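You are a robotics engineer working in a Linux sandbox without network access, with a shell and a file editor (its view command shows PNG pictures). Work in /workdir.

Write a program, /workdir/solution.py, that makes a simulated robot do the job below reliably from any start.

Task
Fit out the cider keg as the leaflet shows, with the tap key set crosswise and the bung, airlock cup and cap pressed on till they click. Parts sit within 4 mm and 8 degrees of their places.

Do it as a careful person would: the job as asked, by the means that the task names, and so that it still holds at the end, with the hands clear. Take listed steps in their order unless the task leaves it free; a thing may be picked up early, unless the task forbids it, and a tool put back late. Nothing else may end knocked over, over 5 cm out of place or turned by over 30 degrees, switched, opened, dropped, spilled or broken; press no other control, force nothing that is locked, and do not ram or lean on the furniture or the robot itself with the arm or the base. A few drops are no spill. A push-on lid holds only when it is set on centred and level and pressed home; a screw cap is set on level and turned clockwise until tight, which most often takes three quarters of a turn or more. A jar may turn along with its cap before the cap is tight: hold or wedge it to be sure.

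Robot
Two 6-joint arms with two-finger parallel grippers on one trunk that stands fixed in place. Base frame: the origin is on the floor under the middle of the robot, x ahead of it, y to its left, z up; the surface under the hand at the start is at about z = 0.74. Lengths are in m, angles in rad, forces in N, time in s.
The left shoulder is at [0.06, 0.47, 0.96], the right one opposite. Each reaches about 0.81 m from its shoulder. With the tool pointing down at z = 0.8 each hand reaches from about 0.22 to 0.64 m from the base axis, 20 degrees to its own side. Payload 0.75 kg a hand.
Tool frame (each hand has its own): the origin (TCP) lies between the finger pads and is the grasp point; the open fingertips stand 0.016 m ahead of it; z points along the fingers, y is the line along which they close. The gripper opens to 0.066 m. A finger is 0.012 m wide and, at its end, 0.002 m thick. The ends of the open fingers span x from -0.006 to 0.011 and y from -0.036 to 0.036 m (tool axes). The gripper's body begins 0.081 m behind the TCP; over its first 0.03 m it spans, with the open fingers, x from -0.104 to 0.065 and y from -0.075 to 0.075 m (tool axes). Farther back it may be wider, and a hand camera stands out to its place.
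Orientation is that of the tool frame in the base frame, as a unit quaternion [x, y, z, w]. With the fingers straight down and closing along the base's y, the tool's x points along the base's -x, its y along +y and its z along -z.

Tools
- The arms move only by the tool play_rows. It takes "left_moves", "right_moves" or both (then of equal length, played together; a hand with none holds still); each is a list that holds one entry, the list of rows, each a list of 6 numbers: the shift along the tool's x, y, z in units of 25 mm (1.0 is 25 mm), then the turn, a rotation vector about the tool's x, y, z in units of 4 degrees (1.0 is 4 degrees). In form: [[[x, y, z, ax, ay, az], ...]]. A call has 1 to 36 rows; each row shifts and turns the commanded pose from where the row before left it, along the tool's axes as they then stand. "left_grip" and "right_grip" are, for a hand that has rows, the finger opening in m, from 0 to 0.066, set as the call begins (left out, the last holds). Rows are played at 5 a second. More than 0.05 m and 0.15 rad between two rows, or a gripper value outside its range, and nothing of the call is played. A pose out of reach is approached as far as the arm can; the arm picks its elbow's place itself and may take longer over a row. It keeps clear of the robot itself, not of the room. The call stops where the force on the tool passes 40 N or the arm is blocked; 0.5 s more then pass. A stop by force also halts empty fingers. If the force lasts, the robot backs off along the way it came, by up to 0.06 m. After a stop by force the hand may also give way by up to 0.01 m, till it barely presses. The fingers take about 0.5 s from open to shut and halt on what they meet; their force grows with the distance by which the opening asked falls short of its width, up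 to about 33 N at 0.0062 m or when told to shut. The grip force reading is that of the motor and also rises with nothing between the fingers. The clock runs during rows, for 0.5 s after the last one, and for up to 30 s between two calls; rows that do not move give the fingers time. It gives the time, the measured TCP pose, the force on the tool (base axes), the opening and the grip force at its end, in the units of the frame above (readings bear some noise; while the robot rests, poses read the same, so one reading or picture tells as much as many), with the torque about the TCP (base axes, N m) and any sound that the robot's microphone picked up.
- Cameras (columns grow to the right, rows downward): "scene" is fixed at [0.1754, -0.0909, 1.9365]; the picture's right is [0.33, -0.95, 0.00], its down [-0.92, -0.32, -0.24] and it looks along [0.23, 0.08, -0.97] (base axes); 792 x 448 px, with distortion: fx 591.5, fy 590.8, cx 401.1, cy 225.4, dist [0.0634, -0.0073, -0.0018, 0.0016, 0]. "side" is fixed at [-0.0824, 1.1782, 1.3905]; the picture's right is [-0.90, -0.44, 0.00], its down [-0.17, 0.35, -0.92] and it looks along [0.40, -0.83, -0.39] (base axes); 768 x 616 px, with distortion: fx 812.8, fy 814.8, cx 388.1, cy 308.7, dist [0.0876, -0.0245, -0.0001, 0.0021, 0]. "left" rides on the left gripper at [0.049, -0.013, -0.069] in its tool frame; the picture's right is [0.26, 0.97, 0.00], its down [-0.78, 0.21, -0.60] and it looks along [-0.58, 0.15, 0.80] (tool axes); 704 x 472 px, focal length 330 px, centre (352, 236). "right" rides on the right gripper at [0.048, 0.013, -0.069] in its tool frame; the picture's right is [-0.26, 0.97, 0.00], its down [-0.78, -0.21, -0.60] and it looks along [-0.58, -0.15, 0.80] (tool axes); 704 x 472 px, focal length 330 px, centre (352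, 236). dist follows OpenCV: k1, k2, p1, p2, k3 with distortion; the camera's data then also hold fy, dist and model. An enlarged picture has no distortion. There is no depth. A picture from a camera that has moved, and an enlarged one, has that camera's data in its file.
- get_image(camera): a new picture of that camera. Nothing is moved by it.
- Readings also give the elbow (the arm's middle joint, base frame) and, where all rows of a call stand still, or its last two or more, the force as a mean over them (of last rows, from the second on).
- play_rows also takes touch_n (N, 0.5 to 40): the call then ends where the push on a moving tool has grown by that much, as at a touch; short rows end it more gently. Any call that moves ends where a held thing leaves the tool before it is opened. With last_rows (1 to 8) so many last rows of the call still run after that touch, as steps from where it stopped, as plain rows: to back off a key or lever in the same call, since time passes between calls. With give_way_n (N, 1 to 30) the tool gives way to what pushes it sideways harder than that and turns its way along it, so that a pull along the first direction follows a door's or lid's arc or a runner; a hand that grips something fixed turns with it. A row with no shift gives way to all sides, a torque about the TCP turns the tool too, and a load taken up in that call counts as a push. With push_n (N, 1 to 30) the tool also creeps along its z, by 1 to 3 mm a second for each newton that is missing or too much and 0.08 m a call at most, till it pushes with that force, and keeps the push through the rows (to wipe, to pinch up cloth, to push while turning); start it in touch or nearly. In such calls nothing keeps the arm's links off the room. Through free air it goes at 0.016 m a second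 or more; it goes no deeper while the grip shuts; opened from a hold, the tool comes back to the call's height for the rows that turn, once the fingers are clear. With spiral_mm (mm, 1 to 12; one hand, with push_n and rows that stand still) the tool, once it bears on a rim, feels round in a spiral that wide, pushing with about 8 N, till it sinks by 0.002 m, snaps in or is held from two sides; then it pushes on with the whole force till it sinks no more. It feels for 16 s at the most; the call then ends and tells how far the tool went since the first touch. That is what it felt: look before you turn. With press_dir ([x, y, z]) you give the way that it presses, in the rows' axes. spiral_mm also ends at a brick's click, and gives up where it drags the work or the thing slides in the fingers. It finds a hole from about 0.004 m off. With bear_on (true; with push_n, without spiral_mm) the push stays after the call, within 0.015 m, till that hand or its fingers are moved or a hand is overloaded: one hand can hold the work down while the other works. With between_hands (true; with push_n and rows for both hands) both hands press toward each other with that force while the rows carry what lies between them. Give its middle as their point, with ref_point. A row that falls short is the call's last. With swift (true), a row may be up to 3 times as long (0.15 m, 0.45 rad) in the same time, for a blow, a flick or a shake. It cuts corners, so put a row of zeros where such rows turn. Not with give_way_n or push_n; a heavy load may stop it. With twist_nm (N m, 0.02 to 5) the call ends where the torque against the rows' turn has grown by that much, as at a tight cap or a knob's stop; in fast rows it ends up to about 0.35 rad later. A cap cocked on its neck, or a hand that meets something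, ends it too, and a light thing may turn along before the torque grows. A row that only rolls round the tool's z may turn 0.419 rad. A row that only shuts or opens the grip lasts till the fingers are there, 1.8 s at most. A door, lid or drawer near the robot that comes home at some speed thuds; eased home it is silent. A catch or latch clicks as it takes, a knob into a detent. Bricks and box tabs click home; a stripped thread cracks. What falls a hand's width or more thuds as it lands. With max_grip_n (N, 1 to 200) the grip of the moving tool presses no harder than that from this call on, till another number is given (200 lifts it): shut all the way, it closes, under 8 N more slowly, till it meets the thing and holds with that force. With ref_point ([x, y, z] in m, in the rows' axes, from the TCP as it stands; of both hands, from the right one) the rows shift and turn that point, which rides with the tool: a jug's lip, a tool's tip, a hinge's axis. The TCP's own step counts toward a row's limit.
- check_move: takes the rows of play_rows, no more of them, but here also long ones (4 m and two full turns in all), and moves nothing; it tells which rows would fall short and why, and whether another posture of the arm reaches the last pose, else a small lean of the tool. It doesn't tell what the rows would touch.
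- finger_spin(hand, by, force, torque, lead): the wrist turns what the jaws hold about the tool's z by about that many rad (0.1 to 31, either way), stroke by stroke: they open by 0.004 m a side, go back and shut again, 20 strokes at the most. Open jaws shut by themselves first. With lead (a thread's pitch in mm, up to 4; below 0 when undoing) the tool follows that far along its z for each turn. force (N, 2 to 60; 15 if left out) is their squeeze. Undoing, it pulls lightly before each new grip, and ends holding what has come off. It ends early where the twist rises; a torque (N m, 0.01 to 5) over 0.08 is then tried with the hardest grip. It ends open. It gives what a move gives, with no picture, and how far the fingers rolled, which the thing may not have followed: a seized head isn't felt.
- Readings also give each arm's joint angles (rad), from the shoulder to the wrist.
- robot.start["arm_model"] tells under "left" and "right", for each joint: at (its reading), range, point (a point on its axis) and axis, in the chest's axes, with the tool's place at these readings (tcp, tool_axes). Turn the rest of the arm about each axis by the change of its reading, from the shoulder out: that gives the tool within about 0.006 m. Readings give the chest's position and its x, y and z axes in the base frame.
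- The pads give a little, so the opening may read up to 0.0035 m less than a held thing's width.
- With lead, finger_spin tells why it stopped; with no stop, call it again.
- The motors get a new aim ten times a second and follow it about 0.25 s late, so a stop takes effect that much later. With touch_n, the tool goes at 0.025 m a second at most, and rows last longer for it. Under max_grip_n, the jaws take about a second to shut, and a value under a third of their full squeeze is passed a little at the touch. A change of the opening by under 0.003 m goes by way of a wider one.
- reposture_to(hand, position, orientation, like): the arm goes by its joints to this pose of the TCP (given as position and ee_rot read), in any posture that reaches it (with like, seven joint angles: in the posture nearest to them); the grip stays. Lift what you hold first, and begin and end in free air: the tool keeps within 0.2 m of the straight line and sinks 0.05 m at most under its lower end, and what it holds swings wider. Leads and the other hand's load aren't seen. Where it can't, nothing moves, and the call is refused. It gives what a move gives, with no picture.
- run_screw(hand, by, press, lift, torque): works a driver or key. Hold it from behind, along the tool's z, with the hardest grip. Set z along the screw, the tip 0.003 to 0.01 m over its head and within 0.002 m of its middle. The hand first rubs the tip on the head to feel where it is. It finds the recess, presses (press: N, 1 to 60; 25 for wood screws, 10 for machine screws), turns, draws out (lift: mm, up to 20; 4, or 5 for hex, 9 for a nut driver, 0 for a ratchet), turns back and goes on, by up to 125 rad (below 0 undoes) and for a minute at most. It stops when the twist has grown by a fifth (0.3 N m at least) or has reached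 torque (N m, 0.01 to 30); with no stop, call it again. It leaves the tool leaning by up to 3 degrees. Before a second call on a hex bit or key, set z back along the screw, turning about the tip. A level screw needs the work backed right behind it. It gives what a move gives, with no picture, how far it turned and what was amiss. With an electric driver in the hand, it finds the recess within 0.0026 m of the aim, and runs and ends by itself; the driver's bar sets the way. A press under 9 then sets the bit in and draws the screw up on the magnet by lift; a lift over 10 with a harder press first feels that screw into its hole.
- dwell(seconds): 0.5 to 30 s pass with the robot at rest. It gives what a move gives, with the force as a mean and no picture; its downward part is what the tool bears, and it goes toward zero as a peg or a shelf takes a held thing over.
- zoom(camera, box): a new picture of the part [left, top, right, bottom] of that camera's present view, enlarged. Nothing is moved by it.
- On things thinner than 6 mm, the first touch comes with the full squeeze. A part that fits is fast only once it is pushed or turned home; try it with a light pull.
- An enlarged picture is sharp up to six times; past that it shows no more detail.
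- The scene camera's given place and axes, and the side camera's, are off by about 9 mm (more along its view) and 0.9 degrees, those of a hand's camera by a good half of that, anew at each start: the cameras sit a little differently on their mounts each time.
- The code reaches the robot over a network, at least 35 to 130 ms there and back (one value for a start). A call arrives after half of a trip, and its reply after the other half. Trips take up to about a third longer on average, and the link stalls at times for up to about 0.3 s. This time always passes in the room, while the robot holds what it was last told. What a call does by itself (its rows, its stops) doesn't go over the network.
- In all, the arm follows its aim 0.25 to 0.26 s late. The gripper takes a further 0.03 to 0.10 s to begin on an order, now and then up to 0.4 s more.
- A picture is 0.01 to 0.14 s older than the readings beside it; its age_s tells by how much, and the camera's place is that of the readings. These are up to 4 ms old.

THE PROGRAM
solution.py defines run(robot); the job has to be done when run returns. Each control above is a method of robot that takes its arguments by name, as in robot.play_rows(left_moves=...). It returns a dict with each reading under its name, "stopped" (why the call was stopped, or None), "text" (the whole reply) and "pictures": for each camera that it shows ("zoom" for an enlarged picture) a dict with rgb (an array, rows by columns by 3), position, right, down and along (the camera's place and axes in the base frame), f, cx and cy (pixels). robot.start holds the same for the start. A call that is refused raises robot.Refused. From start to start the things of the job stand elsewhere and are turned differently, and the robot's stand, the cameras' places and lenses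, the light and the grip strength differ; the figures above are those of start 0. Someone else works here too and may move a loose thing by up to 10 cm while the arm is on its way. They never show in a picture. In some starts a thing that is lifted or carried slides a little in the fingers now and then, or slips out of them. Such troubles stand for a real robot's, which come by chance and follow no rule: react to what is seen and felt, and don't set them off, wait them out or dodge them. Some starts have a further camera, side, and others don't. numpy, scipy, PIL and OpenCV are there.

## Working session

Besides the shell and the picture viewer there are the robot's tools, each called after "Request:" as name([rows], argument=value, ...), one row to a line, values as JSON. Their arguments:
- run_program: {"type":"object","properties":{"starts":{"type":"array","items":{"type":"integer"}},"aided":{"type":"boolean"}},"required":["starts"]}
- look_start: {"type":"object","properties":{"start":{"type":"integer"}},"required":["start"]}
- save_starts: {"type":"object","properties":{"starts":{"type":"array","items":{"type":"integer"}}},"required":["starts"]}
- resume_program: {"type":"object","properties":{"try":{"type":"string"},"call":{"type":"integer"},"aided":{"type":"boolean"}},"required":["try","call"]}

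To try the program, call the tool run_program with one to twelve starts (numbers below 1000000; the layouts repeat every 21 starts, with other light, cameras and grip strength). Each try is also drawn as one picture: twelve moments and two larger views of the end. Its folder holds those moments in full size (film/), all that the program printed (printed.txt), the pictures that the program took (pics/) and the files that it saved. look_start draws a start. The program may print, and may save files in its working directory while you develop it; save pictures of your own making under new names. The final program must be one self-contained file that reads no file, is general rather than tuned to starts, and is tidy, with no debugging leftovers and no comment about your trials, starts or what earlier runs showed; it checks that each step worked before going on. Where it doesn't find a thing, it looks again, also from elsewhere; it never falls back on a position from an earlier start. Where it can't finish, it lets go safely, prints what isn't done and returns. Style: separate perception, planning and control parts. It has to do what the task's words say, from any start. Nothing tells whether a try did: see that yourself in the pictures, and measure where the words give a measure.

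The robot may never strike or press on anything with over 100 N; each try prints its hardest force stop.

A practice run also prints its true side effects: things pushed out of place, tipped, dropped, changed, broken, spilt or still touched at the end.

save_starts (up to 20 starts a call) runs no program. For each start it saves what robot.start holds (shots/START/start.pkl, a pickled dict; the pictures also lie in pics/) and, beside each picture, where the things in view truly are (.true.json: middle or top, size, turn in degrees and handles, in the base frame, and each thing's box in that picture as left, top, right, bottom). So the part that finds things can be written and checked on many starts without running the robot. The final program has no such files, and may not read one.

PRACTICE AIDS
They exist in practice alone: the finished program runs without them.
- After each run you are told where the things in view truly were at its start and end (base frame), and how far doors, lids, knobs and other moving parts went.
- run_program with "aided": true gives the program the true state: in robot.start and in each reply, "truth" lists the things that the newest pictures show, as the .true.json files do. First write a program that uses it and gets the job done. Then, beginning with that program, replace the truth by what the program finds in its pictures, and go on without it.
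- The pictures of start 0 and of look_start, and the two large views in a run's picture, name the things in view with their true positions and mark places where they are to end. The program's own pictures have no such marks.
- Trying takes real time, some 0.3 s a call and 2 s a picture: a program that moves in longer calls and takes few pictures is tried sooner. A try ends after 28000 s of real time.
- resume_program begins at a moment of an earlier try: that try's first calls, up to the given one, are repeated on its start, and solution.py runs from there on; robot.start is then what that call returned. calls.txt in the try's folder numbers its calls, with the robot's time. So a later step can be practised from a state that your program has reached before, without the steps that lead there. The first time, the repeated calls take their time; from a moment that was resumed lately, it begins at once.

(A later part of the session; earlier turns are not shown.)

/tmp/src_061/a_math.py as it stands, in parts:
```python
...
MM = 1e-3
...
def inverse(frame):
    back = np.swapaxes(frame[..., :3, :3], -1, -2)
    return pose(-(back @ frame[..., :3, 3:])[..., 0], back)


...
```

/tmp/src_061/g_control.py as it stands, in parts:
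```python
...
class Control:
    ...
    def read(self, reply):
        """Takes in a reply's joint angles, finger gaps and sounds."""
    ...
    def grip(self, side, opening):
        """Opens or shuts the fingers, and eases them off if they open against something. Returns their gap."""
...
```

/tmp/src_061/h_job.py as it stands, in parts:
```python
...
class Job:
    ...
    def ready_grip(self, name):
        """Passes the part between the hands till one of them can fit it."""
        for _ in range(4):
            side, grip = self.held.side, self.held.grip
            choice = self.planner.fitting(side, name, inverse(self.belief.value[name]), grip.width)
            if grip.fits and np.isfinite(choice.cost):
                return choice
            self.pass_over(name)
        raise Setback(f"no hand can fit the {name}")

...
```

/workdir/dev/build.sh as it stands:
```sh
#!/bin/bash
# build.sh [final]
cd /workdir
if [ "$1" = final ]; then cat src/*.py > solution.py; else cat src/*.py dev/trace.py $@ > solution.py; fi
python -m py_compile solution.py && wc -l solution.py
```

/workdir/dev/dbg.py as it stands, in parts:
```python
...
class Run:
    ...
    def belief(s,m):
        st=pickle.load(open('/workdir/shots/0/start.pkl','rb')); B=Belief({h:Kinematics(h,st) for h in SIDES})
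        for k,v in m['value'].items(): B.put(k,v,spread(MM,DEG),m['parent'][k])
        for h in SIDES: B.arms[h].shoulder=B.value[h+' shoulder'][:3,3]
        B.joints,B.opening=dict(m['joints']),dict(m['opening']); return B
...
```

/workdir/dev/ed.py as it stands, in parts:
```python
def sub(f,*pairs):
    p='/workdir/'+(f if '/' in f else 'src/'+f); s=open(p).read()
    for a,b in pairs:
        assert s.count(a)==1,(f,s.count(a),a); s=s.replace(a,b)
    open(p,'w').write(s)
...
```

```bash
cd /workdir; cat > /tmp/e8.py <<'EOF'
exec(open('/workdir/dev/ed.py').read())
sub('h_job.py',
('''        """Passes the part between the hands till one of them can fit it."""
''','''        """Passes the part between the hands till one of them can fit it; a grip once taken gets some leeway."""
'''),
("inverse(self.belief.value[name]), grip.width)\n            if grip.fits","inverse(self.belief.value[name]), grip.width - 4 * MM)\n            if grip.fits"))
EOF
python /tmp/e8.py; sed -n '/INSERT cup/,/FIT bell/p' runs/061_start225/log.txt | grep -vE "see |^Setback" | cut -c1-120 | head -120
```

```text
#290 t=463 INSERT cup o58 c0.4
   #291 move r 317mm short[0.4 -1.3 -3.9][0.3 0.3 -0.3] F[-16.2 -9.6 -6.1]
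      cup in seat: [0.6 -0.2 79.7] tilt [-1.4 1.2] sd [0.7 0.8 0.9]
   #294 move r 38mm short[1.6 0.9 3.1][0.2 -0.1 -0.3] F[9.6 6.2 -1.6]
      cup in seat: [-2.8 -0.7 40.1] tilt [0.0 0.3] sd [0.6 0.8 0.9]
   #297 move r 4mm short[-0.8 -0.0 -1.7][-0.3 0.3 0.3] F[-14.0 -8.7 -3.0]
   #298 move r 2mm short[-0.9 -0.2 -2.0][-0.3 0.2 0.2] F[0.0 -0.7 2.5]
   #299 move r 2mm short[1.6 -0.1 6.6][0.5 -1.1 -0.2] F[-14.9 -9.3 -3.2]
   #300 move r 7mm short[-0.5 0.1 -2.7][-0.2 0.1 0.2] F[7.9 3.8 -1.1]
#300 t=476 WATCH left cup
   #301 move l 605mm short[1.6 -1.0 1.5][-0.4 -0.0 0.0] F[-14.0 5.9 -3.3]
      watch True dist 315 el 20 az 95
      cup in seat: [-0.3 -0.9 43.3] tilt [0.2 0.3] sd [0.5 0.7 0.5]
#304 t=483 WATCH left cup
   #306 move l 364mm short[1.3 1.2 -2.3][0.3 -0.3 -0.0] F[-2.0 14.5 -2.6]
      watch True dist 428 el 10 az -178
      cup in seat: [-0.5 -1.3 47.1] tilt [0.2 0.4] sd [0.8 0.5 0.4]
#309 t=493 ENTER right cup
   #310 move r 21mm short[-1.5 -0.3 -4.3][-0.2 0.7 0.2] F[15.1 9.2 0.5]
   #311 move r 5mm short[0.7 0.3 1.0][0.0 -0.2 0.1] F[16.9 10.0 1.8]
   #312 move r 11mm short[0.4 0.4 -2.3][-0.1 0.1 -0.0] F[-12.1 -7.7 -3.2]
      cup in seat: [-1.0 0.0 16.3] tilt [-0.5 -0.0] sd [0.8 0.5 0.4]
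   #316 move r 8mm short[-1.1 -0.7 -7.7][-0.4 0.8 -0.1] F[-17.0 -11.4 -0.6]
      cup in seat: [2.0 0.6 16.7] tilt [-1.4 -0.3] sd [0.8 0.5 0.3]
#319 SETBACK the cup is stuck
#319 t=500 GET_CLEAR
   #320 grip l 24 -> 24.6 F0
   #321 move r 30mm short[-1.5 -0.4 0.5][-0.0 0.5 -0.0] F[-14.4 -10.0 -5.4]
   #322 move r 30mm short[-0.3 0.3 -1.8][-0.0 0.5 -0.0] F[-16.5 -11.6 -6.3]
#322 t=506 SURVEY
   #323 move l 706mm short[-2.1 -0.5 0.9][-0.2 0.1 0.0] F[6.7 4.0 3.4]
   #324 move r 675mm short[1.6 0.5 2.7][-0.1 0.4 0.0] F[5.6 -4.6 2.5]
#333 t=519 SEARCH_BY_HAND
#333 t=519 FIT cup
#333 t=519 INSERT cup o58 c0.6
   #334 move r 675mm short[1.0 -2.1 -0.0][0.1 -0.3 -0.2] F[-15.5 -10.6 -3.2]
      cup in seat: [3.5 3.4 55.6] tilt [-2.6 -0.8] sd [0.8 0.8 0.9]
   #337 move r 14mm short[-1.6 1.3 0.1][0.1 0.3 0.1] F[-17.5 -11.6 -5.9]
      cup in seat: [2.2 -0.9 41.8] tilt [-1.5 -0.3] sd [0.7 0.8 0.8]
   #340 move r 5mm short[-0.6 -2.1 -1.6][-0.4 0.3 -0.2] F[-10.1 -7.1 -2.5]
   #341 move r 3mm short[0.3 1.6 -6.8][0.1 -0.0 0.2] F[-7.6 -6.1 -4.9]
   #342 move r 7mm short[0.0 -1.9 1.3][-0.1 0.1 0.0] F[14.8 9.4 3.5]
   #343 move r 2mm short[-0.7 -0.1 6.6][0.1 -0.4 0.0] F[15.4 12.2 3.7]
   #344 move r 7mm short[-0.2 -0.4 2.4][-0.0 -0.2 -0.2] F[4.4 2.6 -3.6]
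#344 t=534 WATCH left cup
   #345 move l 699mm short[0.1 2.2 -1.4][0.3 -0.2 -0.2] F[-2.4 15.7 -2.7]
      watch True dist 433 el 11 az -180
      cup in seat: [2.3 0.1 40.0] tilt [-3.0 -0.6] sd [1.0 0.5 0.5]
#348 t=542 WATCH left cup
   #349 move l 335mm short[-3.5 -3.0 -0.9][-0.2 0.8 0.2] F[-17.3 6.3 -3.6]
      watch True dist 293 el 19 az 109
      cup in seat: [3.5 0.2 39.1] tilt [-6.5 -0.4] sd [0.5 0.6 0.4]
#351 t=549 ENTER right cup
#351 SETBACK the right arm doesn't reach
#351 t=549 GET_CLEAR
   #352 grip l 34 -> 33.5 F0
#352 t=551 SURVEY
   #353 move l 614mm short[-0.5 1.6 -4.3][0.2 -0.3 -0.0] F[6.1 5.0 3.3]
   #354 move r 673mm short[-0.3 1.7 2.5][0.1 0.1 -0.1] F[5.9 -3.0 1.2]
#363 t=563 SEARCH_BY_HAND
#363 t=563 FIT cup
#363 t=563 PASS_OVER cup
   #364 move r 665mm short[-1.8 -1.3 4.3][0.4 0.3 0.3] F[-7.8 -8.1 1.3]
   #365 push r relax moved[-1.0 0.5 0.0][-0.2 0.2 0.1] F[-3.5 -2.0 -1.1] lead[-2.0 0.0 0.0 0.0 0.0 -5.0]
#365 t=572 GRASP cup L x0 z34 w36 p135 o58 c7.6
   #366 grip l 58 -> 58.6 F0
   #367 move l 526mm short[3.5 -0.3 -0.2][-0.2 0.0 0.1] F[-5.0 8.1 -6.8]
   #369 move l 55mm short[-0.9 0.8 0.4][0.1 -0.0 -0.1] F[5.8 -9.2 4.8]
   #371 move l 34mm short[-0.1 -0.4 0.4][-0.0 -0.1 -0.1] F[0.7 -0.3 3.1]
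   #373 move l 19mm short[-1.0 0.7 -0.1][-0.0 -0.1 -0.0] F[1.3 -0.1 5.1]
   #374 move l 1mm short[-1.0 0.3 1.3][-0.2 -0.1 -0.1] F[6.3 -8.9 2.3]
   #375 move l 2mm short[-0.6 -0.3 -0.1][-0.0 -0.0 -0.1] F[5.9 -8.0 0.5]
   #376 grip l 0 -> 34.8 F33
   #377 grip r 45 -> 45.4 F0
   #378 move r 55mm short[0.6 -1.0 -1.2][-0.0 -0.3 0.1] F[-0.3 1.8 2.0]
#379 t=591 PASS_OVER cup
   #380 move l 65mm short[-0.2 -1.8 -0.3][0.1 0.2 -0.1] F[-5.8 6.6 -4.0]
   #381 push l relax moved[-0.2 -0.9 -1.0][0.1 0.0 0.1] F[2.7 -1.2 1.0] lead[-3.0 -2.0 0.0 4.0 3.0 -5.0]
#381 t=595 GRASP cup R x0 z58 w36 p55 o58 c0.6
   #382 grip r 58 -> 58.3 F0
   #383 move r 139mm short[-1.8 1.7 -1.2][0.0 -0.3 -0.1] F[-9.7 -6.1 -4.8]
   #385 move r 57mm short[1.0 -1.2 -0.4][-0.2 0.2 -0.2] F[-1.6 -2.0 2.7]
   #387 move r 35mm short[0.8 -0.7 1.0][-0.2 0.0 0.0] F[-7.5 -8.5 -3.2]
   #389 move r 19mm short[0.2 0.7 -1.4][-0.4 0.0 0.0] F[-5.3 -7.1 -1.0]
   #390 grip r 0 -> 34.8 F33
   #391 grip l 45 -> 44.8 F0
   #392 move l 55mm short[1.2 2.7 -0.0][0.2 0.0 0.1] F[6.1 -8.0 2.6]
#393 t=611 INSERT cup o58 c0.3
   #394 move l 530mm short[-0.2 -0.6 0.6][0.2 0.3 0.1] F[6.3 4.9 3.6]
   #395 move r 304mm short[-1.9 -0.5 -0.1][0.1 -0.2 -0.1] F[3.5 2.8 3.3]
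      cup in seat: [2.7 -0.3 75.5] tilt [-1.5 -0.1] sd [0.8 1.0 1.0]
   #398 move r 33mm short[1.1 1.5 -0.3][-0.2 -0.1 0.2] F[12.7 10.5 2.1]
      cup in seat: [-2.0 -0.5 43.0] tilt [-0.1 -0.3] sd [0.8 0.9 1.0]
   #401 move r 6mm short[0.8 -1.8 2.5][0.2 -0.1 -0.0] F[-10.6 -9.3 -0.8]
   #402 move r 3mm short[1.0 -0.7 1.5][0.1 -0.3 0.0] F[11.0 10.2 -0.3]
   #403 move r 2mm short[0.4 0.7 -0.5][-0.0 0.1 -0.0] F[15.3 13.4 1.8]
#403 t=627 WATCH left cup
   #404 move l 677mm short[1.2 0.6 3.1][0.1 -0.6 -0.2] F[-4.0 10.7 0.9]
      watch True dist 364 el 8 az 173
      cup in seat: [0.2 -0.6 40.1] tilt [-1.7 0.2] sd [1.2 0.5 0.5]
#407 t=633 WATCH left cup
   #409 move l 411mm short[-1.2 -0.7 -2.2][-0.2 0.3 0.2] F[-17.3 -0.6 -4.6]
      watch True dist 465 el 17 az 92
      cup in seat: [-1.4 -1.6 43.2] tilt [-0.4 0.0] sd [0.5 0.6 0.4]
#411 t=643 ENTER right cup
   #412 move r 17mm short[-0.1 -1.2 -0.6][0.2 0.0 0.2] F[0.3 1.4 3.7]
   #413 move r 1mm short[-0.1 -0.1 -0.1][0.1 -0.0 -0.2] F[15.4 12.7 0.4]
   #414 move r 12mm short[-0.9 -0.7 -3.0][-0.2 0.5 -0.5] F[9.3 7.9 4.5]
      cup in seat: [0.8 0.8 17.9] tilt [-0.5 -0.1] sd [0.5 0.6 0.4]
   #417 move r 10mm short[-1.1 0.1 0.6][0.0 0.2 -0.1] F[6.2 3.2 5.7]
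      cup in seat: [-0.6 -0.3 7.3] tilt [0.7 0.2] sd [0.5 0.5 0.3]
   #420 grip r 58 -> 58.6 F0
   #421 move r 55mm short[-0.3 -1.0 -0.1][-0.1 0.4 -0.2] F[11.6 10.0 -0.7]
      cup in seat: [0.2 -0.2 0.4] tilt [-0.2 0.0] sd [0.3 0.4 0.4]
#423 t=654 TAP cup
   #424 move l 498mm short[-0.4 1.1 -2.0][-0.0 -0.1 -0.0] F[6.9 4.7 3.8]
   #425 grip r 0 -> 0.0 F24
   #426 move r 52mm short[-1.6 2.4 0.2][0.2 -0.5 0.2] F[-10.3 -5.5 -1.8]
      cup in seat: [0.2 -0.2 0.4] tilt [-0.1 0.0] sd [0.3 0.4 0.4]
   #429 move r 16mm short[1.1 -0.8 1.0][0.0 -0.0 -0.2] F[18.1 12.5 3.5]
```

```bash
cd /workdir && dev/build.sh && wc -l solution.py && timeout 500 python dev/sim.py "[0]" 2>&1 | tail -20
```

```text
2590 solution.py
2590 solution.py
0 15s key L x0 z40 w44 p15 o66 c1.1 | W1 d405 e40 0s | the L x0 z25 w6 p155 o28 c9.0 | the R x0 z70 w40 p60 o62 c1.9 | W1 d353 e52 0s | bun L x0 z30 w36 p30 o58 c0.5 | W1 d274 e36 0s | cup R x0 z58 w36 p50 o58 c0.8 | W1 d265 e43 0s | bel R x0 z41 w22 p55 o44 c1.1 | W1 d280 e52 0s | cap R x0 z17 w42 p50 o64 c1.1 | W1 d300 e45 0s
```

```bash
cd /workdir && diff -r /tmp/src_061 src; cat dev/build.sh; ls runs | tail -15
```

```text
diff -r /tmp/src_061/h_job.py src/h_job.py
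502c502
<         """Passes the part between the hands till one of them can fit it."""
---
>         """Passes the part between the hands till one of them can fit it; a grip once taken gets some leeway."""
505c505
<             choice = self.planner.fitting(side, name, inverse(self.belief.value[name]), grip.width)
---
>             choice = self.planner.fitting(side, name, inverse(self.belief.value[name]), grip.width - 4 * MM)
#!/bin/bash
# build.sh [final]
cd /workdir
if [ "$1" = final ]; then cat src/*.py > solution.py; else cat src/*.py dev/trace.py $@ > solution.py; fi
python -m py_compile solution.py && wc -l solution.py
058_start211
059_start211
060_start211
061_start222
061_start223
061_start224
061_start225
061_start226
061_start227
061_start228
061_start229
061_start230
061_start232
061_start233
061_start234
```

```bash
cd /workdir && timeout 560 python dev/bench.py "[0,14]" q 2>&1 | tail -20
```

```text
0 keg 0.93 lea 0.94 tal 0.88 low 0.80 key bun 0.92 cap 0.90 bel 0.83 the 0.73 cup 0.52
14 keg 0.93 lea 0.94 tal 0.88 low 0.88 key bun 0.94 cap 0.94 bel 0.84 the 0.82#2 cup 0.66
```

Request:
run_program(starts=[240,241,242,243,244,245,246,247,248,249,250,251])

```text
start 240: the program ran to its end; ended at 603 s after 424 calls; force stops 0; side effects: none; picture: runs/062_start240/film.png
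truly, at the start (base frame, m): oak keg middle [0.577, 0.142, 0.831], turned 2.0 degrees; tap key middle [0.53, 0.333, 0.811], turned -117.0 degrees; dial thermometer middle [0.359, 0.506, 0.778], turned 151.0 degrees; airlock bell middle [0.501, -0.039, 0.763], turned 63.0 degrees; bored bung middle [0.355, 0.013, 0.755], turned 81.0 degrees; airlock cup middle [0.428, -0.029, 0.779], turned 54.0 degrees; airlock cap middle [0.435, -0.299, 0.753], turned 154.0 degrees; low fitting block middle [0.54, -0.2, 0.754], turned -90.0 degrees
truly, at the end (base frame, m): oak keg middle [0.575, 0.118, 0.831], turned 28.0 degrees; tap key middle [0.676, 0.171, 0.815], turned 118.0 degrees; dial thermometer middle [0.505, 0.081, 0.901], turned 78.0 degrees; airlock bell middle [0.551, 0.104, 0.973], turned 71.0 degrees; bored bung middle [0.55, 0.105, 0.918], turned 89.0 degrees; airlock cup middle [0.55, 0.105, 0.951], turned 51.0 degrees; airlock cap middle [0.551, 0.105, 0.99], turned 31.0 degrees
real 564 s cpu 60 s calls 424 pics 215

start 241: the program ran to its end; ended at 580 s after 404 calls; force stops 0; side effects: none; picture: runs/062_start241/film.png
truly, at the start (base frame, m): oak keg middle [0.563, -0.198, 0.831], turned 111.0 degrees; tap key middle [0.636, 0.114, 0.811], turned -54.0 degrees; dial thermometer middle [0.34, 0.253, 0.778], turned -49.0 degrees; airlock bell middle [0.281, -0.212, 0.763], turned -13.0 degrees; bored bung middle [0.337, 0.148, 0.755], turned 55.0 degrees; airlock cup middle [0.376, -0.217, 0.779], turned 63.0 degrees; airlock cap middle [0.299, -0.331, 0.753], turned -130.0 degrees; tall fitting block middle [0.616, 0.14, 0.776], turned -54.0 degrees
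truly, at the end (base frame, m): oak keg middle [0.563, -0.198, 0.831], turned 111.0 degrees; tap key middle [0.522, -0.091, 0.815], turned -159.0 degrees; dial thermometer middle [0.592, -0.272, 0.901], turned 141.0 degrees; airlock bell middle [0.574, -0.223, 0.973], turned -103.0 degrees; bored bung middle [0.573, -0.223, 0.918], turned -44.0 degrees; airlock cup middle [0.573, -0.223, 0.951], turned 103.0 degrees; airlock cap middle [0.573, -0.223, 0.989], turned -39.0 degrees
real 521 s cpu 50 s calls 404 pics 196

start 242: the program ran to its end; ended at 613 s after 418 calls; force stops 0; side effects: none; picture: runs/062_start242/film.png
truly, at the start (base frame, m): oak keg middle [0.526, 0.03, 0.831], turned -3.0 degrees; tap key middle [0.617, 0.168, 0.811], turned -90.0 degrees; dial thermometer middle [0.581, 0.508, 0.778], turned 136.0 degrees; airlock bell middle [0.395, -0.352, 0.763], turned -71.0 degrees; bored bung middle [0.392, 0.164, 0.755], turned -124.0 degrees; airlock cup middle [0.44, -0.11, 0.779], turned -145.0 degrees; airlock cap middle [0.283, -0.284, 0.753], turned 48.0 degrees; low fitting block middle [0.54, -0.2, 0.754], turned -90.0 degrees
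truly, at the end (base frame, m): oak keg middle [0.531, 0.006, 0.831], turned -16.0 degrees; tap key middle [0.641, -0.026, 0.815], turned -109.0 degrees; dial thermometer middle [0.455, 0.028, 0.901], turned -43.0 degrees; airlock bell middle [0.505, 0.013, 0.973], turned 52.0 degrees; bored bung middle [0.505, 0.013, 0.918], turned 170.0 degrees; airlock cup middle [0.505, 0.013, 0.951], turned 158.0 degrees; airlock cap middle [0.505, 0.013, 0.99], turned -39.0 degrees
real 572 s cpu 56 s calls 418 pics 208

start 243: the program ran to its end; ended at 530 s after 392 calls; force stops 0; side effects: none; picture: runs/062_start243/film.png
truly, at the start (base frame, m): oak keg middle [0.529, -0.047, 0.831], turned 176.0 degrees; tap key middle [0.497, 0.138, 0.811], turned -72.0 degrees; dial thermometer middle [0.409, 0.157, 0.778], turned -127.0 degrees; airlock bell middle [0.371, -0.309, 0.763], turned -158.0 degrees; bored bung middle [0.584, 0.328, 0.755], turned 140.0 degrees; airlock cup middle [0.363, -0.389, 0.779], turned -100.0 degrees; airlock cap middle [0.564, -0.388, 0.753], turned 165.0 degrees; tall fitting block middle [0.488, 0.169, 0.776], turned -72.0 degrees
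truly, at the end (base frame, m): oak keg middle [0.529, -0.047, 0.831], turned 176.0 degrees; tap key middle [0.415, -0.039, 0.815], turned -95.0 degrees; dial thermometer middle [0.608, -0.053, 0.901], turned -27.0 degrees; airlock bell middle [0.555, -0.05, 0.973], turned -53.0 degrees; bored bung middle [0.556, -0.049, 0.918], turned 144.0 degrees; airlock cup middle [0.556, -0.049, 0.951], turned -174.0 degrees; airlock cap middle [0.556, -0.049, 0.99], turned 141.0 degrees
real 506 s cpu 44 s calls 392 pics 196

start 244: the program ran to its end; ended at 608 s after 417 calls; force stops 0; side effects: none; picture: runs/062_start244/film.png
truly, at the start (base frame, m): oak keg middle [0.587, -0.047, 0.831], turned -87.0 degrees; tap key middle [0.633, 0.181, 0.811], turned -91.0 degrees; dial thermometer middle [0.43, 0.421, 0.778], turned -91.0 degrees; airlock bell middle [0.455, -0.353, 0.763], turned -5.0 degrees; bored bung middle [0.313, 0.032, 0.755], turned 154.0 degrees; airlock cup middle [0.466, -0.068, 0.779], turned -3.0 degrees; airlock cap middle [0.45, -0.225, 0.753], turned 49.0 degrees
truly, at the end (base frame, m): oak keg middle [0.587, -0.047, 0.831], turned -86.0 degrees; tap key middle [0.595, -0.161, 0.815], turned -177.0 degrees; dial thermometer middle [0.581, 0.032, 0.901], turned -77.0 degrees; airlock bell middle [0.585, -0.019, 0.973], turned -43.0 degrees; bored bung middle [0.585, -0.02, 0.918], turned 98.0 degrees; airlock cup middle [0.585, -0.02, 0.951], turned 51.0 degrees; airlock cap middle [0.585, -0.02, 0.99], turned -16.0 degrees
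real 549 s cpu 54 s calls 417 pics 211

start 245: the program ran to its end; ended at 489 s after 359 calls; force stops 0; side effects: none; picture: runs/062_start245/film.png
truly, at the start (base frame, m): oak keg middle [0.414, 0.181, 0.831], turned -1.0 degrees; tap key middle [0.549, 0.379, 0.811], turned -88.0 degrees; dial thermometer middle [0.656, 0.432, 0.752], turned -162.0 degrees; airlock bell middle [0.651, 0.083, 0.763], turned 36.0 degrees; bored bung middle [0.439, 0.416, 0.755], turned 33.0 degrees; airlock cup middle [0.343, 0.003, 0.779], turned -136.0 degrees; airlock cap middle [0.451, -0.181, 0.753], turned -69.0 degrees; low fitting block middle [0.54, -0.15, 0.754], turned -90.0 degrees
truly, at the end (base frame, m): oak keg middle [0.414, 0.181, 0.831], turned -1.0 degrees; tap key middle [0.529, 0.18, 0.815], turned 90.0 degrees; dial thermometer middle [0.335, 0.183, 0.901], turned 18.0 degrees; airlock bell middle [0.386, 0.182, 0.973], turned 66.0 degrees; bored bung middle [0.387, 0.182, 0.918], turned -38.0 degrees; airlock cup middle [0.387, 0.182, 0.951], turned -169.0 degrees; airlock cap middle [0.386, 0.182, 0.99], turned -101.0 degrees
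real 445 s cpu 37 s calls 359 pics 192

start 246: the program ran to its end; ended at 588 s after 417 calls; force stops 0; side effects: none; picture: runs/062_start246/film.png
truly, at the start (base frame, m): oak keg middle [0.559, -0.077, 0.831], turned -86.0 degrees; tap key middle [0.659, 0.202, 0.811], turned -87.0 degrees; dial thermometer middle [0.537, 0.411, 0.778], turned -67.0 degrees; airlock bell middle [0.477, -0.415, 0.763], turned 63.0 degrees; bored bung middle [0.512, 0.114, 0.755], turned 107.0 degrees; airlock cup middle [0.404, -0.064, 0.779], turned -95.0 degrees; airlock cap middle [0.484, -0.322, 0.753], turned -92.0 degrees; tall fitting block middle [0.657, 0.235, 0.776], turned -87.0 degrees
truly, at the end (base frame, m): oak keg middle [0.559, -0.077, 0.831], turned -86.0 degrees; tap key middle [0.568, -0.191, 0.815], turned -177.0 degrees; dial thermometer middle [0.554, 0.003, 0.901], turned -89.0 degrees; airlock bell middle [0.556, -0.048, 0.973], turned 8.0 degrees; bored bung middle [0.558, -0.049, 0.918], turned 41.0 degrees; airlock cup middle [0.558, -0.049, 0.951], turned -51.0 degrees; airlock cap middle [0.558, -0.049, 0.99], turned -124.0 degrees
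#350 Setback: the cap is not where it was
real 574 s cpu 58 s calls 417 pics 212

start 247: the program ran to its end; ended at 551 s after 382 calls; force stops 0; side effects: none; picture: runs/062_start247/film.png
truly, at the start (base frame, m): oak keg middle [0.504, -0.028, 0.831], turned 19.0 degrees; tap key middle [0.649, 0.212, 0.811], turned -129.0 degrees; dial thermometer middle [0.412, 0.325, 0.778], turned -157.0 degrees; airlock bell middle [0.335, -0.342, 0.763], turned 86.0 degrees; bored bung middle [0.481, 0.152, 0.755], turned 161.0 degrees; airlock cup middle [0.446, -0.225, 0.779], turned 14.0 degrees; airlock cap middle [0.513, -0.336, 0.753], turned 125.0 degrees; low fitting block middle [0.59, -0.25, 0.754], turned -90.0 degrees; tall fitting block middle [0.67, 0.238, 0.776], turned -129.0 degrees
truly, at the end (base frame, m): oak keg middle [0.504, -0.028, 0.831], turned 19.0 degrees; tap key middle [0.612, 0.009, 0.815], turned 109.0 degrees; dial thermometer middle [0.43, -0.054, 0.901], turned -56.0 degrees; bored bung middle [0.478, -0.037, 0.918], turned -119.0 degrees; airlock cup middle [0.478, -0.037, 0.951], turned -27.0 degrees; airlock cap middle [0.478, -0.037, 0.99], turned -145.0 degrees
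real 517 s cpu 51 s calls 382 pics 193

start 248: the program ran to its end; ended at 583 s after 403 calls; force stops 0; side effects: none; picture: runs/062_start248/film.png
truly, at the start (base frame, m): oak keg middle [0.553, -0.054, 0.831], turned -102.0 degrees; tap key middle [0.602, 0.168, 0.811], turned -104.0 degrees; dial thermometer middle [0.548, 0.364, 0.778], turned -24.0 degrees; airlock bell middle [0.4, -0.085, 0.763], turned -156.0 degrees; bored bung middle [0.363, 0.164, 0.755], turned 159.0 degrees; airlock cup middle [0.324, -0.34, 0.779], turned 164.0 degrees; airlock cap middle [0.302, -0.199, 0.753], turned -76.0 degrees; tall fitting block middle [0.61, 0.2, 0.776], turned -104.0 degrees
truly, at the end (base frame, m): oak keg middle [0.553, -0.054, 0.831], turned -102.0 degrees; tap key middle [0.528, -0.166, 0.815], turned 167.0 degrees; dial thermometer middle [0.569, 0.023, 0.901], turned -117.0 degrees; airlock bell middle [0.556, -0.027, 0.973], turned -109.0 degrees; bored bung middle [0.558, -0.028, 0.918], turned 136.0 degrees; airlock cap middle [0.559, -0.027, 0.99], turned 171.0 degrees
real 548 s cpu 53 s calls 403 pics 202

start 249: the program ran to its end; ended at 560 s after 432 calls; force stops 0; side effects: none; picture: runs/062_start249/film.png
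truly, at the start (base frame, m): oak keg middle [0.473, 0.039, 0.831], turned 24.0 degrees; tap key middle [0.487, 0.299, 0.811], turned -120.0 degrees; dial thermometer middle [0.572, 0.368, 0.79], turned -20.0 degrees; airlock bell middle [0.367, -0.12, 0.763], turned 30.0 degrees; bored bung middle [0.676, 0.158, 0.755], turned 66.0 degrees; airlock cup middle [0.382, -0.177, 0.779], turned -10.0 degrees; airlock cap middle [0.51, -0.284, 0.753], turned 0.0 degrees; low fitting block middle [0.54, -0.2, 0.754], turned -90.0 degrees; tall fitting block middle [0.503, 0.328, 0.776], turned -120.0 degrees
truly, at the end (base frame, m): oak keg middle [0.473, 0.039, 0.831], turned 24.0 degrees; tap key middle [0.578, 0.086, 0.815], turned -68.0 degrees; dial thermometer middle [0.401, 0.008, 0.901], turned -104.0 degrees; airlock bell middle [0.449, 0.03, 0.973], turned -46.0 degrees; bored bung middle [0.448, 0.028, 0.918], turned 110.0 degrees; airlock cup middle [0.448, 0.028, 0.951], turned -105.0 degrees; airlock cap middle [0.449, 0.028, 0.99], turned -28.0 degrees
#260 Setback: the cup is stuck
real 540 s cpu 43 s calls 432 pics 228

start 250: the program ran to its end; ended at 566 s after 409 calls; force stops 0; side effects: none; picture: runs/062_start250/film.png
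truly, at the start (base frame, m): oak keg middle [0.503, 0.04, 0.831], turned -13.0 degrees; tap key middle [0.576, 0.255, 0.811], turned -67.0 degrees; dial thermometer middle [0.7, 0.395, 0.778], turned -25.0 degrees; airlock bell middle [0.595, -0.326, 0.763], turned -19.0 degrees; bored bung middle [0.455, 0.212, 0.755], turned 16.0 degrees; airlock cup middle [0.641, -0.112, 0.779], turned -137.0 degrees; airlock cap middle [0.525, -0.328, 0.753], turned 72.0 degrees; low fitting block middle [0.54, -0.2, 0.754], turned -90.0 degrees
truly, at the end (base frame, m): oak keg middle [0.495, 0.018, 0.831], turned 13.0 degrees; tap key middle [0.607, 0.043, 0.815], turned -78.0 degrees; dial thermometer middle [0.418, 0.001, 0.901], turned 83.0 degrees; airlock bell middle [0.467, 0.012, 0.973], turned 66.0 degrees; bored bung middle [0.468, 0.012, 0.918], turned -32.0 degrees; airlock cup middle [0.468, 0.012, 0.951], turned -102.0 degrees; airlock cap middle [0.468, 0.012, 0.989], turned 165.0 degrees
real 563 s cpu 61 s calls 409 pics 205

start 251: the program ran to its end; ended at 507 s after 379 calls; force stops 0; side effects: none; picture: runs/062_start251/film.png
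truly, at the start (base frame, m): oak keg middle [0.323, -0.066, 0.831], turned 99.0 degrees; tap key middle [0.573, 0.155, 0.811], turned -104.0 degrees; dial thermometer middle [0.476, 0.46, 0.778], turned 50.0 degrees; airlock bell middle [0.459, -0.416, 0.763], turned -95.0 degrees; bored bung middle [0.447, 0.214, 0.755], turned 170.0 degrees; airlock cup middle [0.474, 0.094, 0.779], turned -160.0 degrees; airlock cap middle [0.568, -0.033, 0.753], turned 132.0 degrees; low fitting block middle [0.54, -0.25, 0.754], turned -90.0 degrees; tall fitting block middle [0.581, 0.187, 0.776], turned -104.0 degrees
truly, at the end (base frame, m): oak keg middle [0.323, -0.066, 0.831], turned 99.0 degrees; tap key middle [0.305, 0.047, 0.815], turned -171.0 degrees; dial thermometer middle [0.336, -0.144, 0.901], turned 149.0 degrees; airlock bell middle [0.328, -0.092, 0.973], turned 14.0 degrees; bored bung middle [0.328, -0.093, 0.918], turned -162.0 degrees; airlock cup middle [0.328, -0.093, 0.951], turned 139.0 degrees; airlock cap middle [0.328, -0.093, 0.99], turned 151.0 degrees
real 493 s cpu 46 s calls 379 pics 190
```

View /workdir/runs/062_start247/film.png

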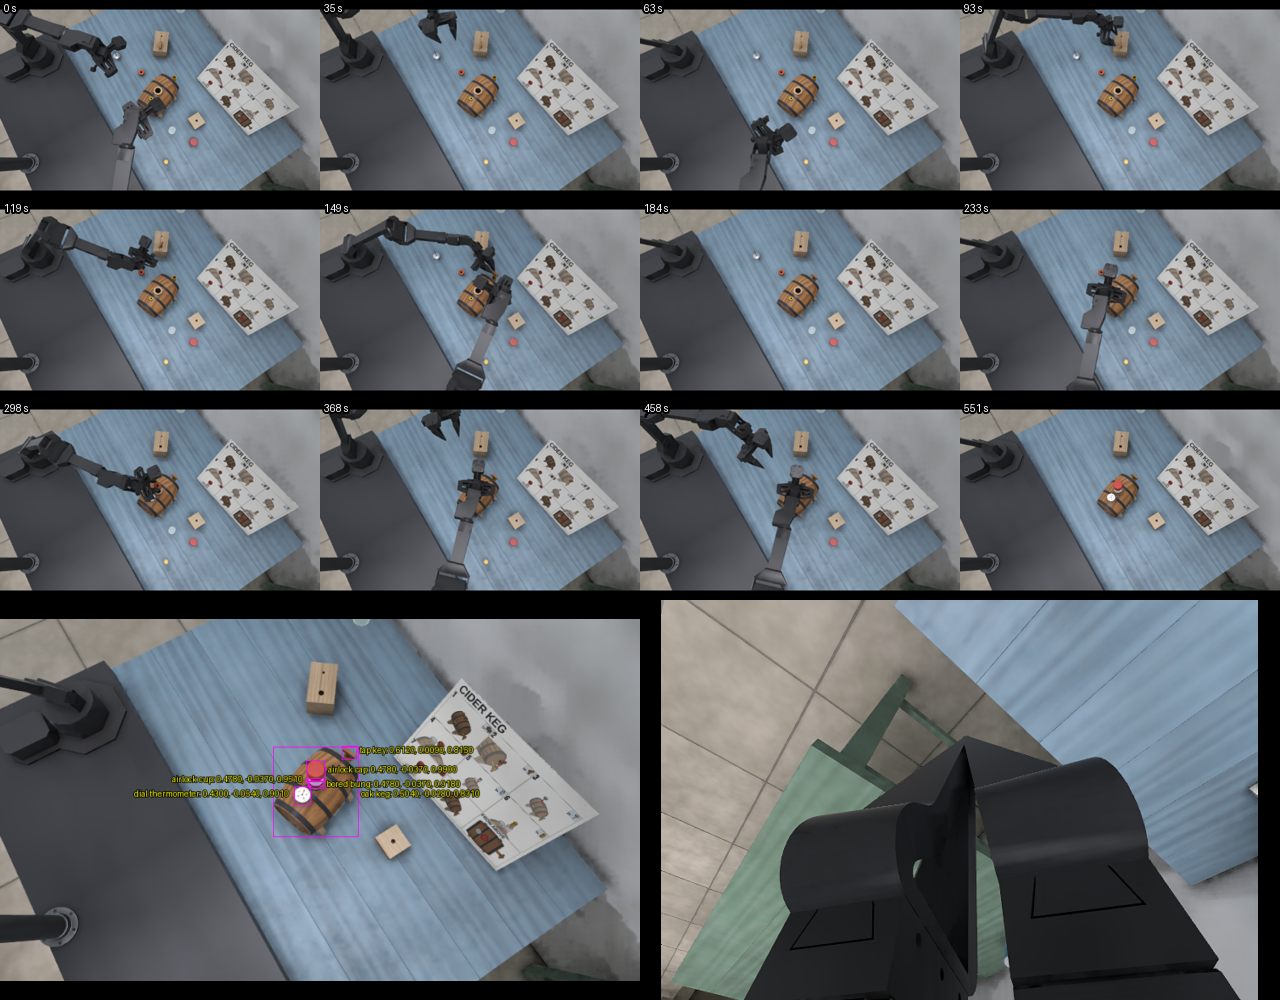

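```bash
cd /workdir && for s in 240 241 242 243 244 245 246 247 248 249 250 251; do echo "== $s: $(cat runs/062_start$s/printed.txt | tr '\n' '|' | cut -c1-300)"; done; ls runs/062_start247 runs/062_start247/film | head -40; cat dev/trace.py
```

```text
== 240: real 564 s cpu 60 s calls 424 pics 215|
== 241: real 521 s cpu 50 s calls 404 pics 196|
== 242: real 572 s cpu 56 s calls 418 pics 208|
== 243: real 506 s cpu 44 s calls 392 pics 196|
== 244: real 549 s cpu 54 s calls 417 pics 211|
== 245: real 445 s cpu 37 s calls 359 pics 192|
== 246: #350 Setback: the cap is not where it was|real 574 s cpu 58 s calls 417 pics 212|
== 247: real 517 s cpu 51 s calls 382 pics 193|
== 248: real 548 s cpu 53 s calls 403 pics 202|
== 249: #260 Setback: the cup is stuck|real 540 s cpu 43 s calls 432 pics 228|
== 250: real 563 s cpu 61 s calls 409 pics 205|
== 251: real 493 s cpu 46 s calls 379 pics 190|
runs/062_start247:
calls.txt
film
film.png
log.txt
pics
printed.txt
solution.py
trace.pkl

runs/062_start247/film:
00_0s.png
01_35s.png
02_63s.png
03_93s.png
04_119s.png
05_149s.png
06_184s.png
07_233s.png
08_298s.png
09_368s.png
10_458s.png
11_551s.png


# ---------------------------------------------------------------- dev trace (not in the final file)
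import pickle as _pk, time as _tm, traceback as _tb, copy as _cp
np.set_printoptions(precision=1, suppress=True, linewidth=220)
_out = open('log.txt', 'w'); _print = print
def print(*a, loud=False, **k):
    _print(*a, file=_out, flush=True)
    if loud: _print(*a)
    elif a and str(a[0]).startswith(('Setback', 'Not finished')): _print(_n(), *a); _print(_n(), 'SETBACK', *a[1:], file=_out)
_T = dict(calls=[], meas=[], moves=[], npic=0, truth={})
class _Rob:
    def __init__(s, r): s.r = r; s.start = r.start; s.Refused = r.Refused
    def __getattr__(s, k):
        def f(**a):
            out = getattr(s.r, k)(**a)
            rec = {x: y for x, y in out.items() if x != 'pictures'}
            rec['pictures'] = {c: {x: y for x, y in p.items() if x != 'rgb'} for c, p in out.get('pictures', {}).items()}
            _T['calls'].append((k, a, rec)); _T['npic'] += len(rec['pictures'])
            for t in out.get('truth') or []: _T['truth'][t['name']] = t
            if k == 'play_rows':
                known = ('time', 'left', 'right', 'chest')
                odd = [l for l in out['text'].split('\n') if l.strip() and not l.startswith(known)]
                odd = [l for l in odd if not l.startswith(('Played', 'stops so far'))]
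                if odd: print('   #%d TEXT' % len(_T['calls']), ' | '.join(odd)[:300])
            return out
        return f
def _n(): return '#%d' % len(_T['calls'])
def _s(v): return '[' + ' '.join('%.1f' % x for x in v) + ']'
def _st(step): return _s(step[:3] / MM) + _s(step[3:] / DEG)
def _wrap(cls, name, before=None, after=None):
    old = getattr(cls, name)
    def new(self, *a, **k):
        c = before(self, *a, **k) if before else None
        out = old(self, *a, **k)
        if after: after(self, c, out, *a, **k)
        return out
    setattr(cls, name, new)
def _view(self, c, out, *a, **k): out.call = len(_T['calls'])
_wrap(Sight, 'view', after=_view)
def _match(self, c, out, view, name, shape, covers, noise):
    fit, prior = out; B = self.belief; e = B[name]
    _T['meas'].append(dict(call=view.call, name=name, cam=self.aligned(view).frame, camera=view.camera, expected=e, frame=fit.frame, score=fit.score, prior=prior,
                           value=dict(B.value), parent=dict(B.parent), joints=dict(B.joints), opening=dict(B.opening)))
    if view.camera != 'scene' or name != 'key' or fit.score > 0.45:
        print('   #%d see %s/%s %.2f n%d d%s sd%s' % (view.call, view.camera[0], name, fit.score, fit.count, _st(step_between(e, fit.frame)), _s(np.sqrt(np.diag(prior))[:3] / MM)))
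_wrap(Sight, 'match', after=_match)
def _search(self, c, out, view, name, *a):
    print('  ', _n(), 'search', view.camera, name, out and _s(apply(self.belief[name], SHAPES[name].middle) / MM) + ' tilt %.0f' % (angle_between(self.belief[name][:3, 2], UP) / DEG))
_wrap(Sight, 'search', after=_search)
def _f0(self, side, *a, **k): return self.belief.joints[side], self.aim[side]
def _f1(self, c, out, side, path, pace, free=True, **k):
    B = self.belief; goal = B.arms[side].tool(path[-1])
    _T['moves'].append(dict(call=len(_T['calls']), side=side, q0=c[0], aim0=c[1], path=path - B.value[side], q=B.joints[side], free=free, pace=pace))
    print('   %s move %s %.0fmm short%s F%s' % (_n(), side[0], np.linalg.norm(goal[:3, 3] - B.arms[side].tool(path[0])[:3, 3]) / MM, _st(step_between(B[side], goal)), _s(self.reply[side + '_contact_force'])))
_wrap(Control, 'follow', _f0, _f1)
def _p0(self, side, *a, **k): return self.belief[side]
def _p1(self, c, out, side, *a, **k):
    print('   %s push %s %s moved%s F%s lead%s' % (_n(), side[0], 'push' if a else 'relax', _st(step_between(c, self.belief[side])), _s(self.reply[side + '_contact_force']), _s((self.aim[side] - self.belief.joints[side]) * 1e3)))
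_wrap(Control, 'push', _p0, _p1); _wrap(Control, 'relax', _p0, _p1)
def _pl(self, c, out, side, aims, **k):
    import sys
    who = sys._getframe(2).f_code.co_name
    if who in ('tap', 'push'):
        B = self.belief; n = [n for n in PARTS if n in B and B.parent[n] in ('keg', 'bung', 'cup', side)][-1]
        where = apply(inverse(B[n]), apply(B[side], FINGERTIP)) - SHAPES[n].high[2] * UP
        print('     %s %s%s F%s lead%s' % (_n(), who, _s(where / MM), _s(self.reply[side + '_contact_force']), _s((self.aim[side] - B.joints[side]) * 1e3)))
_wrap(Control, 'play', after=_pl)
_wrap(Control, 'grip', after=lambda self, c, out, side, o, *a: print('   %s grip %s %.0f -> %.1f F%.0f' % (_n(), side[0], o / MM, out / MM, self.reply[side + '_grasp_force'])))
def _gd(c):
    if c.grip is None: return 'o%.0f c%.1f' % (c.opening * 1e3, c.cost)
    G = c.grip.frame; p = G[:3, 3] + G[:3, :3] @ PAD
    return '%s x%.0f z%.0f w%.0f p%.0f o%.0f c%.1f' % (c.side[0].upper(), p[0] * 1e3, p[2] * 1e3, c.grip.width * 1e3, np.arctan2(-G[2, 0] - G[2, 1], -G[2, 2]) / DEG, c.opening * 1e3, c.cost)
for _k in [k for k in vars(Job) if not k.startswith('_') and k not in ('travel', 'approach', 'park', 'look', 'work', 'offset', 'attempt', 'note', 'seated', 'any_loose', 'secure', 'ready_grip', 'note_click', 'let_go', 'close_on', 'glance', 'done', 'need', 'lose', 'accounted_for', 'set_fingers', 'search', 'fit_all', 'put_keg_back', 'bring_in_reach', 'park_both', 'missing', 'on_seat', 'find', 'take_as_seated', 'sunk', 'line_up')]:
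    _wrap(Job, _k, lambda self, *a, _k=_k, **k: print(_n(), 't=%.0f' % self.control.reply['time'], _k.upper(), *[_gd(x) if isinstance(x, Choice) else x for x in a if isinstance(x, (str, Choice))]))
def _look(self, c, out, side, name):
    B = self.belief; seat = B[SEATS[name].base] @ SEATS[name].frame; rel = inverse(seat) @ B[name]
    print('      %s in seat: %s tilt %s' % (name, _s(rel[:3, 3] / MM), _s(rel[:2, 2] / DEG)), 'sd', _s(np.sqrt(np.diag(B.doubt(name, 'keg'))[:3]) / MM))
_wrap(Job, 'look', after=_look)
def _watch(self, c, out, side, name, *a):
    B = self.belief; w = B[side + ' camera'][:3, 3] - B[name][:3, 3]
    print('      watch', out, 'dist %.0f el %.0f az %.0f' % (np.linalg.norm(w) / MM, np.arcsin(unit(w)[2]) / DEG, np.arctan2(w[1], w[0]) / DEG))
_wrap(Job, 'watch', after=_watch)
for _k in ('shoving', 'key_turning'):
    _wrap(Planner, _k, after=lambda self, c, out, *a, _k=_k: print('  ', _k, out.side and (out.side, _s(out.frame[:3, 3] / MM), _s(out.move[:2, 3] / MM), '%.0f c%.1f' % (heading_of(out.move) / DEG, out.cost))))
_wrap(Job, 'calibrate', after=lambda self, c, out, side: print('   cal', side, 'shoulder', _s((self.belief.arms[side].shoulder - self.sight.arms_as_read[side].shoulder) / MM), 'joints', _s(self.belief.value[side] / DEG)))
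_wrap(Sight, 'measure_fingers', after=lambda self, c, out, view: print('   fingers', view.camera, out, _st(step_between(self.mounts[view.camera], self.belief.value[view.camera + ' camera']))))
_wrap(Job, 'give_up', lambda self, e: print(_tb.format_exc()[-200:] if not isinstance(e, Setback) else '', loud=not isinstance(e, Setback)) or print(_tb.format_exc()))
_run = run
def run(robot):
    t0 = _tm.time(); c0 = _tm.process_time()
    try: _run(_Rob(robot))
    except Exception: print(_n(), _tb.format_exc()[-160:], loud=True); print(_tb.format_exc())
    finally:
        _pk.dump(_T, open('trace.pkl', 'wb')); print('real %.0f s cpu %.0f s calls %d pics %d' % (_tm.time() - t0, _tm.process_time() - c0, len(_T['calls']), _T['npic']), loud=True)
def _save(self, *a, **k):
    keep = lambda o, *skip: {x: y for x, y in vars(o).items() if x not in skip}
    _T.setdefault('states', {})[len(_T['calls']) + _T.get('base', 0)] = _pk.dumps(dict(
        belief=keep(self.belief, 'arms'), control=keep(self.control, 'robot', 'belief', 'reply'), start=_T.get('start'),
        held=self.held and (self.planner.load(self.held.side), GRIPS[self.planner.load(self.held.side)].index(self.held.grip), keep(self.held, 'grip')),
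        job=keep(self, 'belief', 'control', 'sight', 'planner', 'held', 'refusal')))
for _k in ('pick', 'insert', 'press', 'tap', 'get_clear', 'pass_over'): _wrap(Job, _k, _save)
def restore(robot, folder, call):
    """A Job as it was at that call of an earlier try."""
    T = _pk.load(open('/workdir/runs/%s/trace.pkl' % folder, 'rb')); now = robot.start
    first = _pk.load(open('/workdir/shots/%d/start.pkl' % int(folder.split('start')[1]), 'rb'))
    robot.start = first; J = Job(robot); robot.start = now; _T['base'] = call
    if call in T.get('states', {}):
        s = _pk.loads(T['states'][call]); vars(J.belief).update(s['belief']); vars(J.control).update(s['control']); vars(J).update(s['job'])
        if s['held']: J.held = Choice(0, grip=GRIPS[s['held'][0]][s['held'][1]]); vars(J.held).update(s['held'][2])
        J.control.reply = [r for k, a, r in T['calls'][:call - T.get('base', 0)] if 'time' in r][-1]
    else:
        m = [m for m in T['meas'] if m['call'] <= call][-1]
        for k, v in m['value'].items(): J.belief.put(k, v, np.eye(6) * 1e-6 if k in SIDES else spread(0.3 * MM, 0.1 * DEG), m['parent'][k])
        J.control.read(now); J.control.aim = dict(J.belief.joints)
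    for h in SIDES: J.belief.arms[h].shoulder = J.belief.value[h + ' shoulder'][:3, 3]
    return J
```

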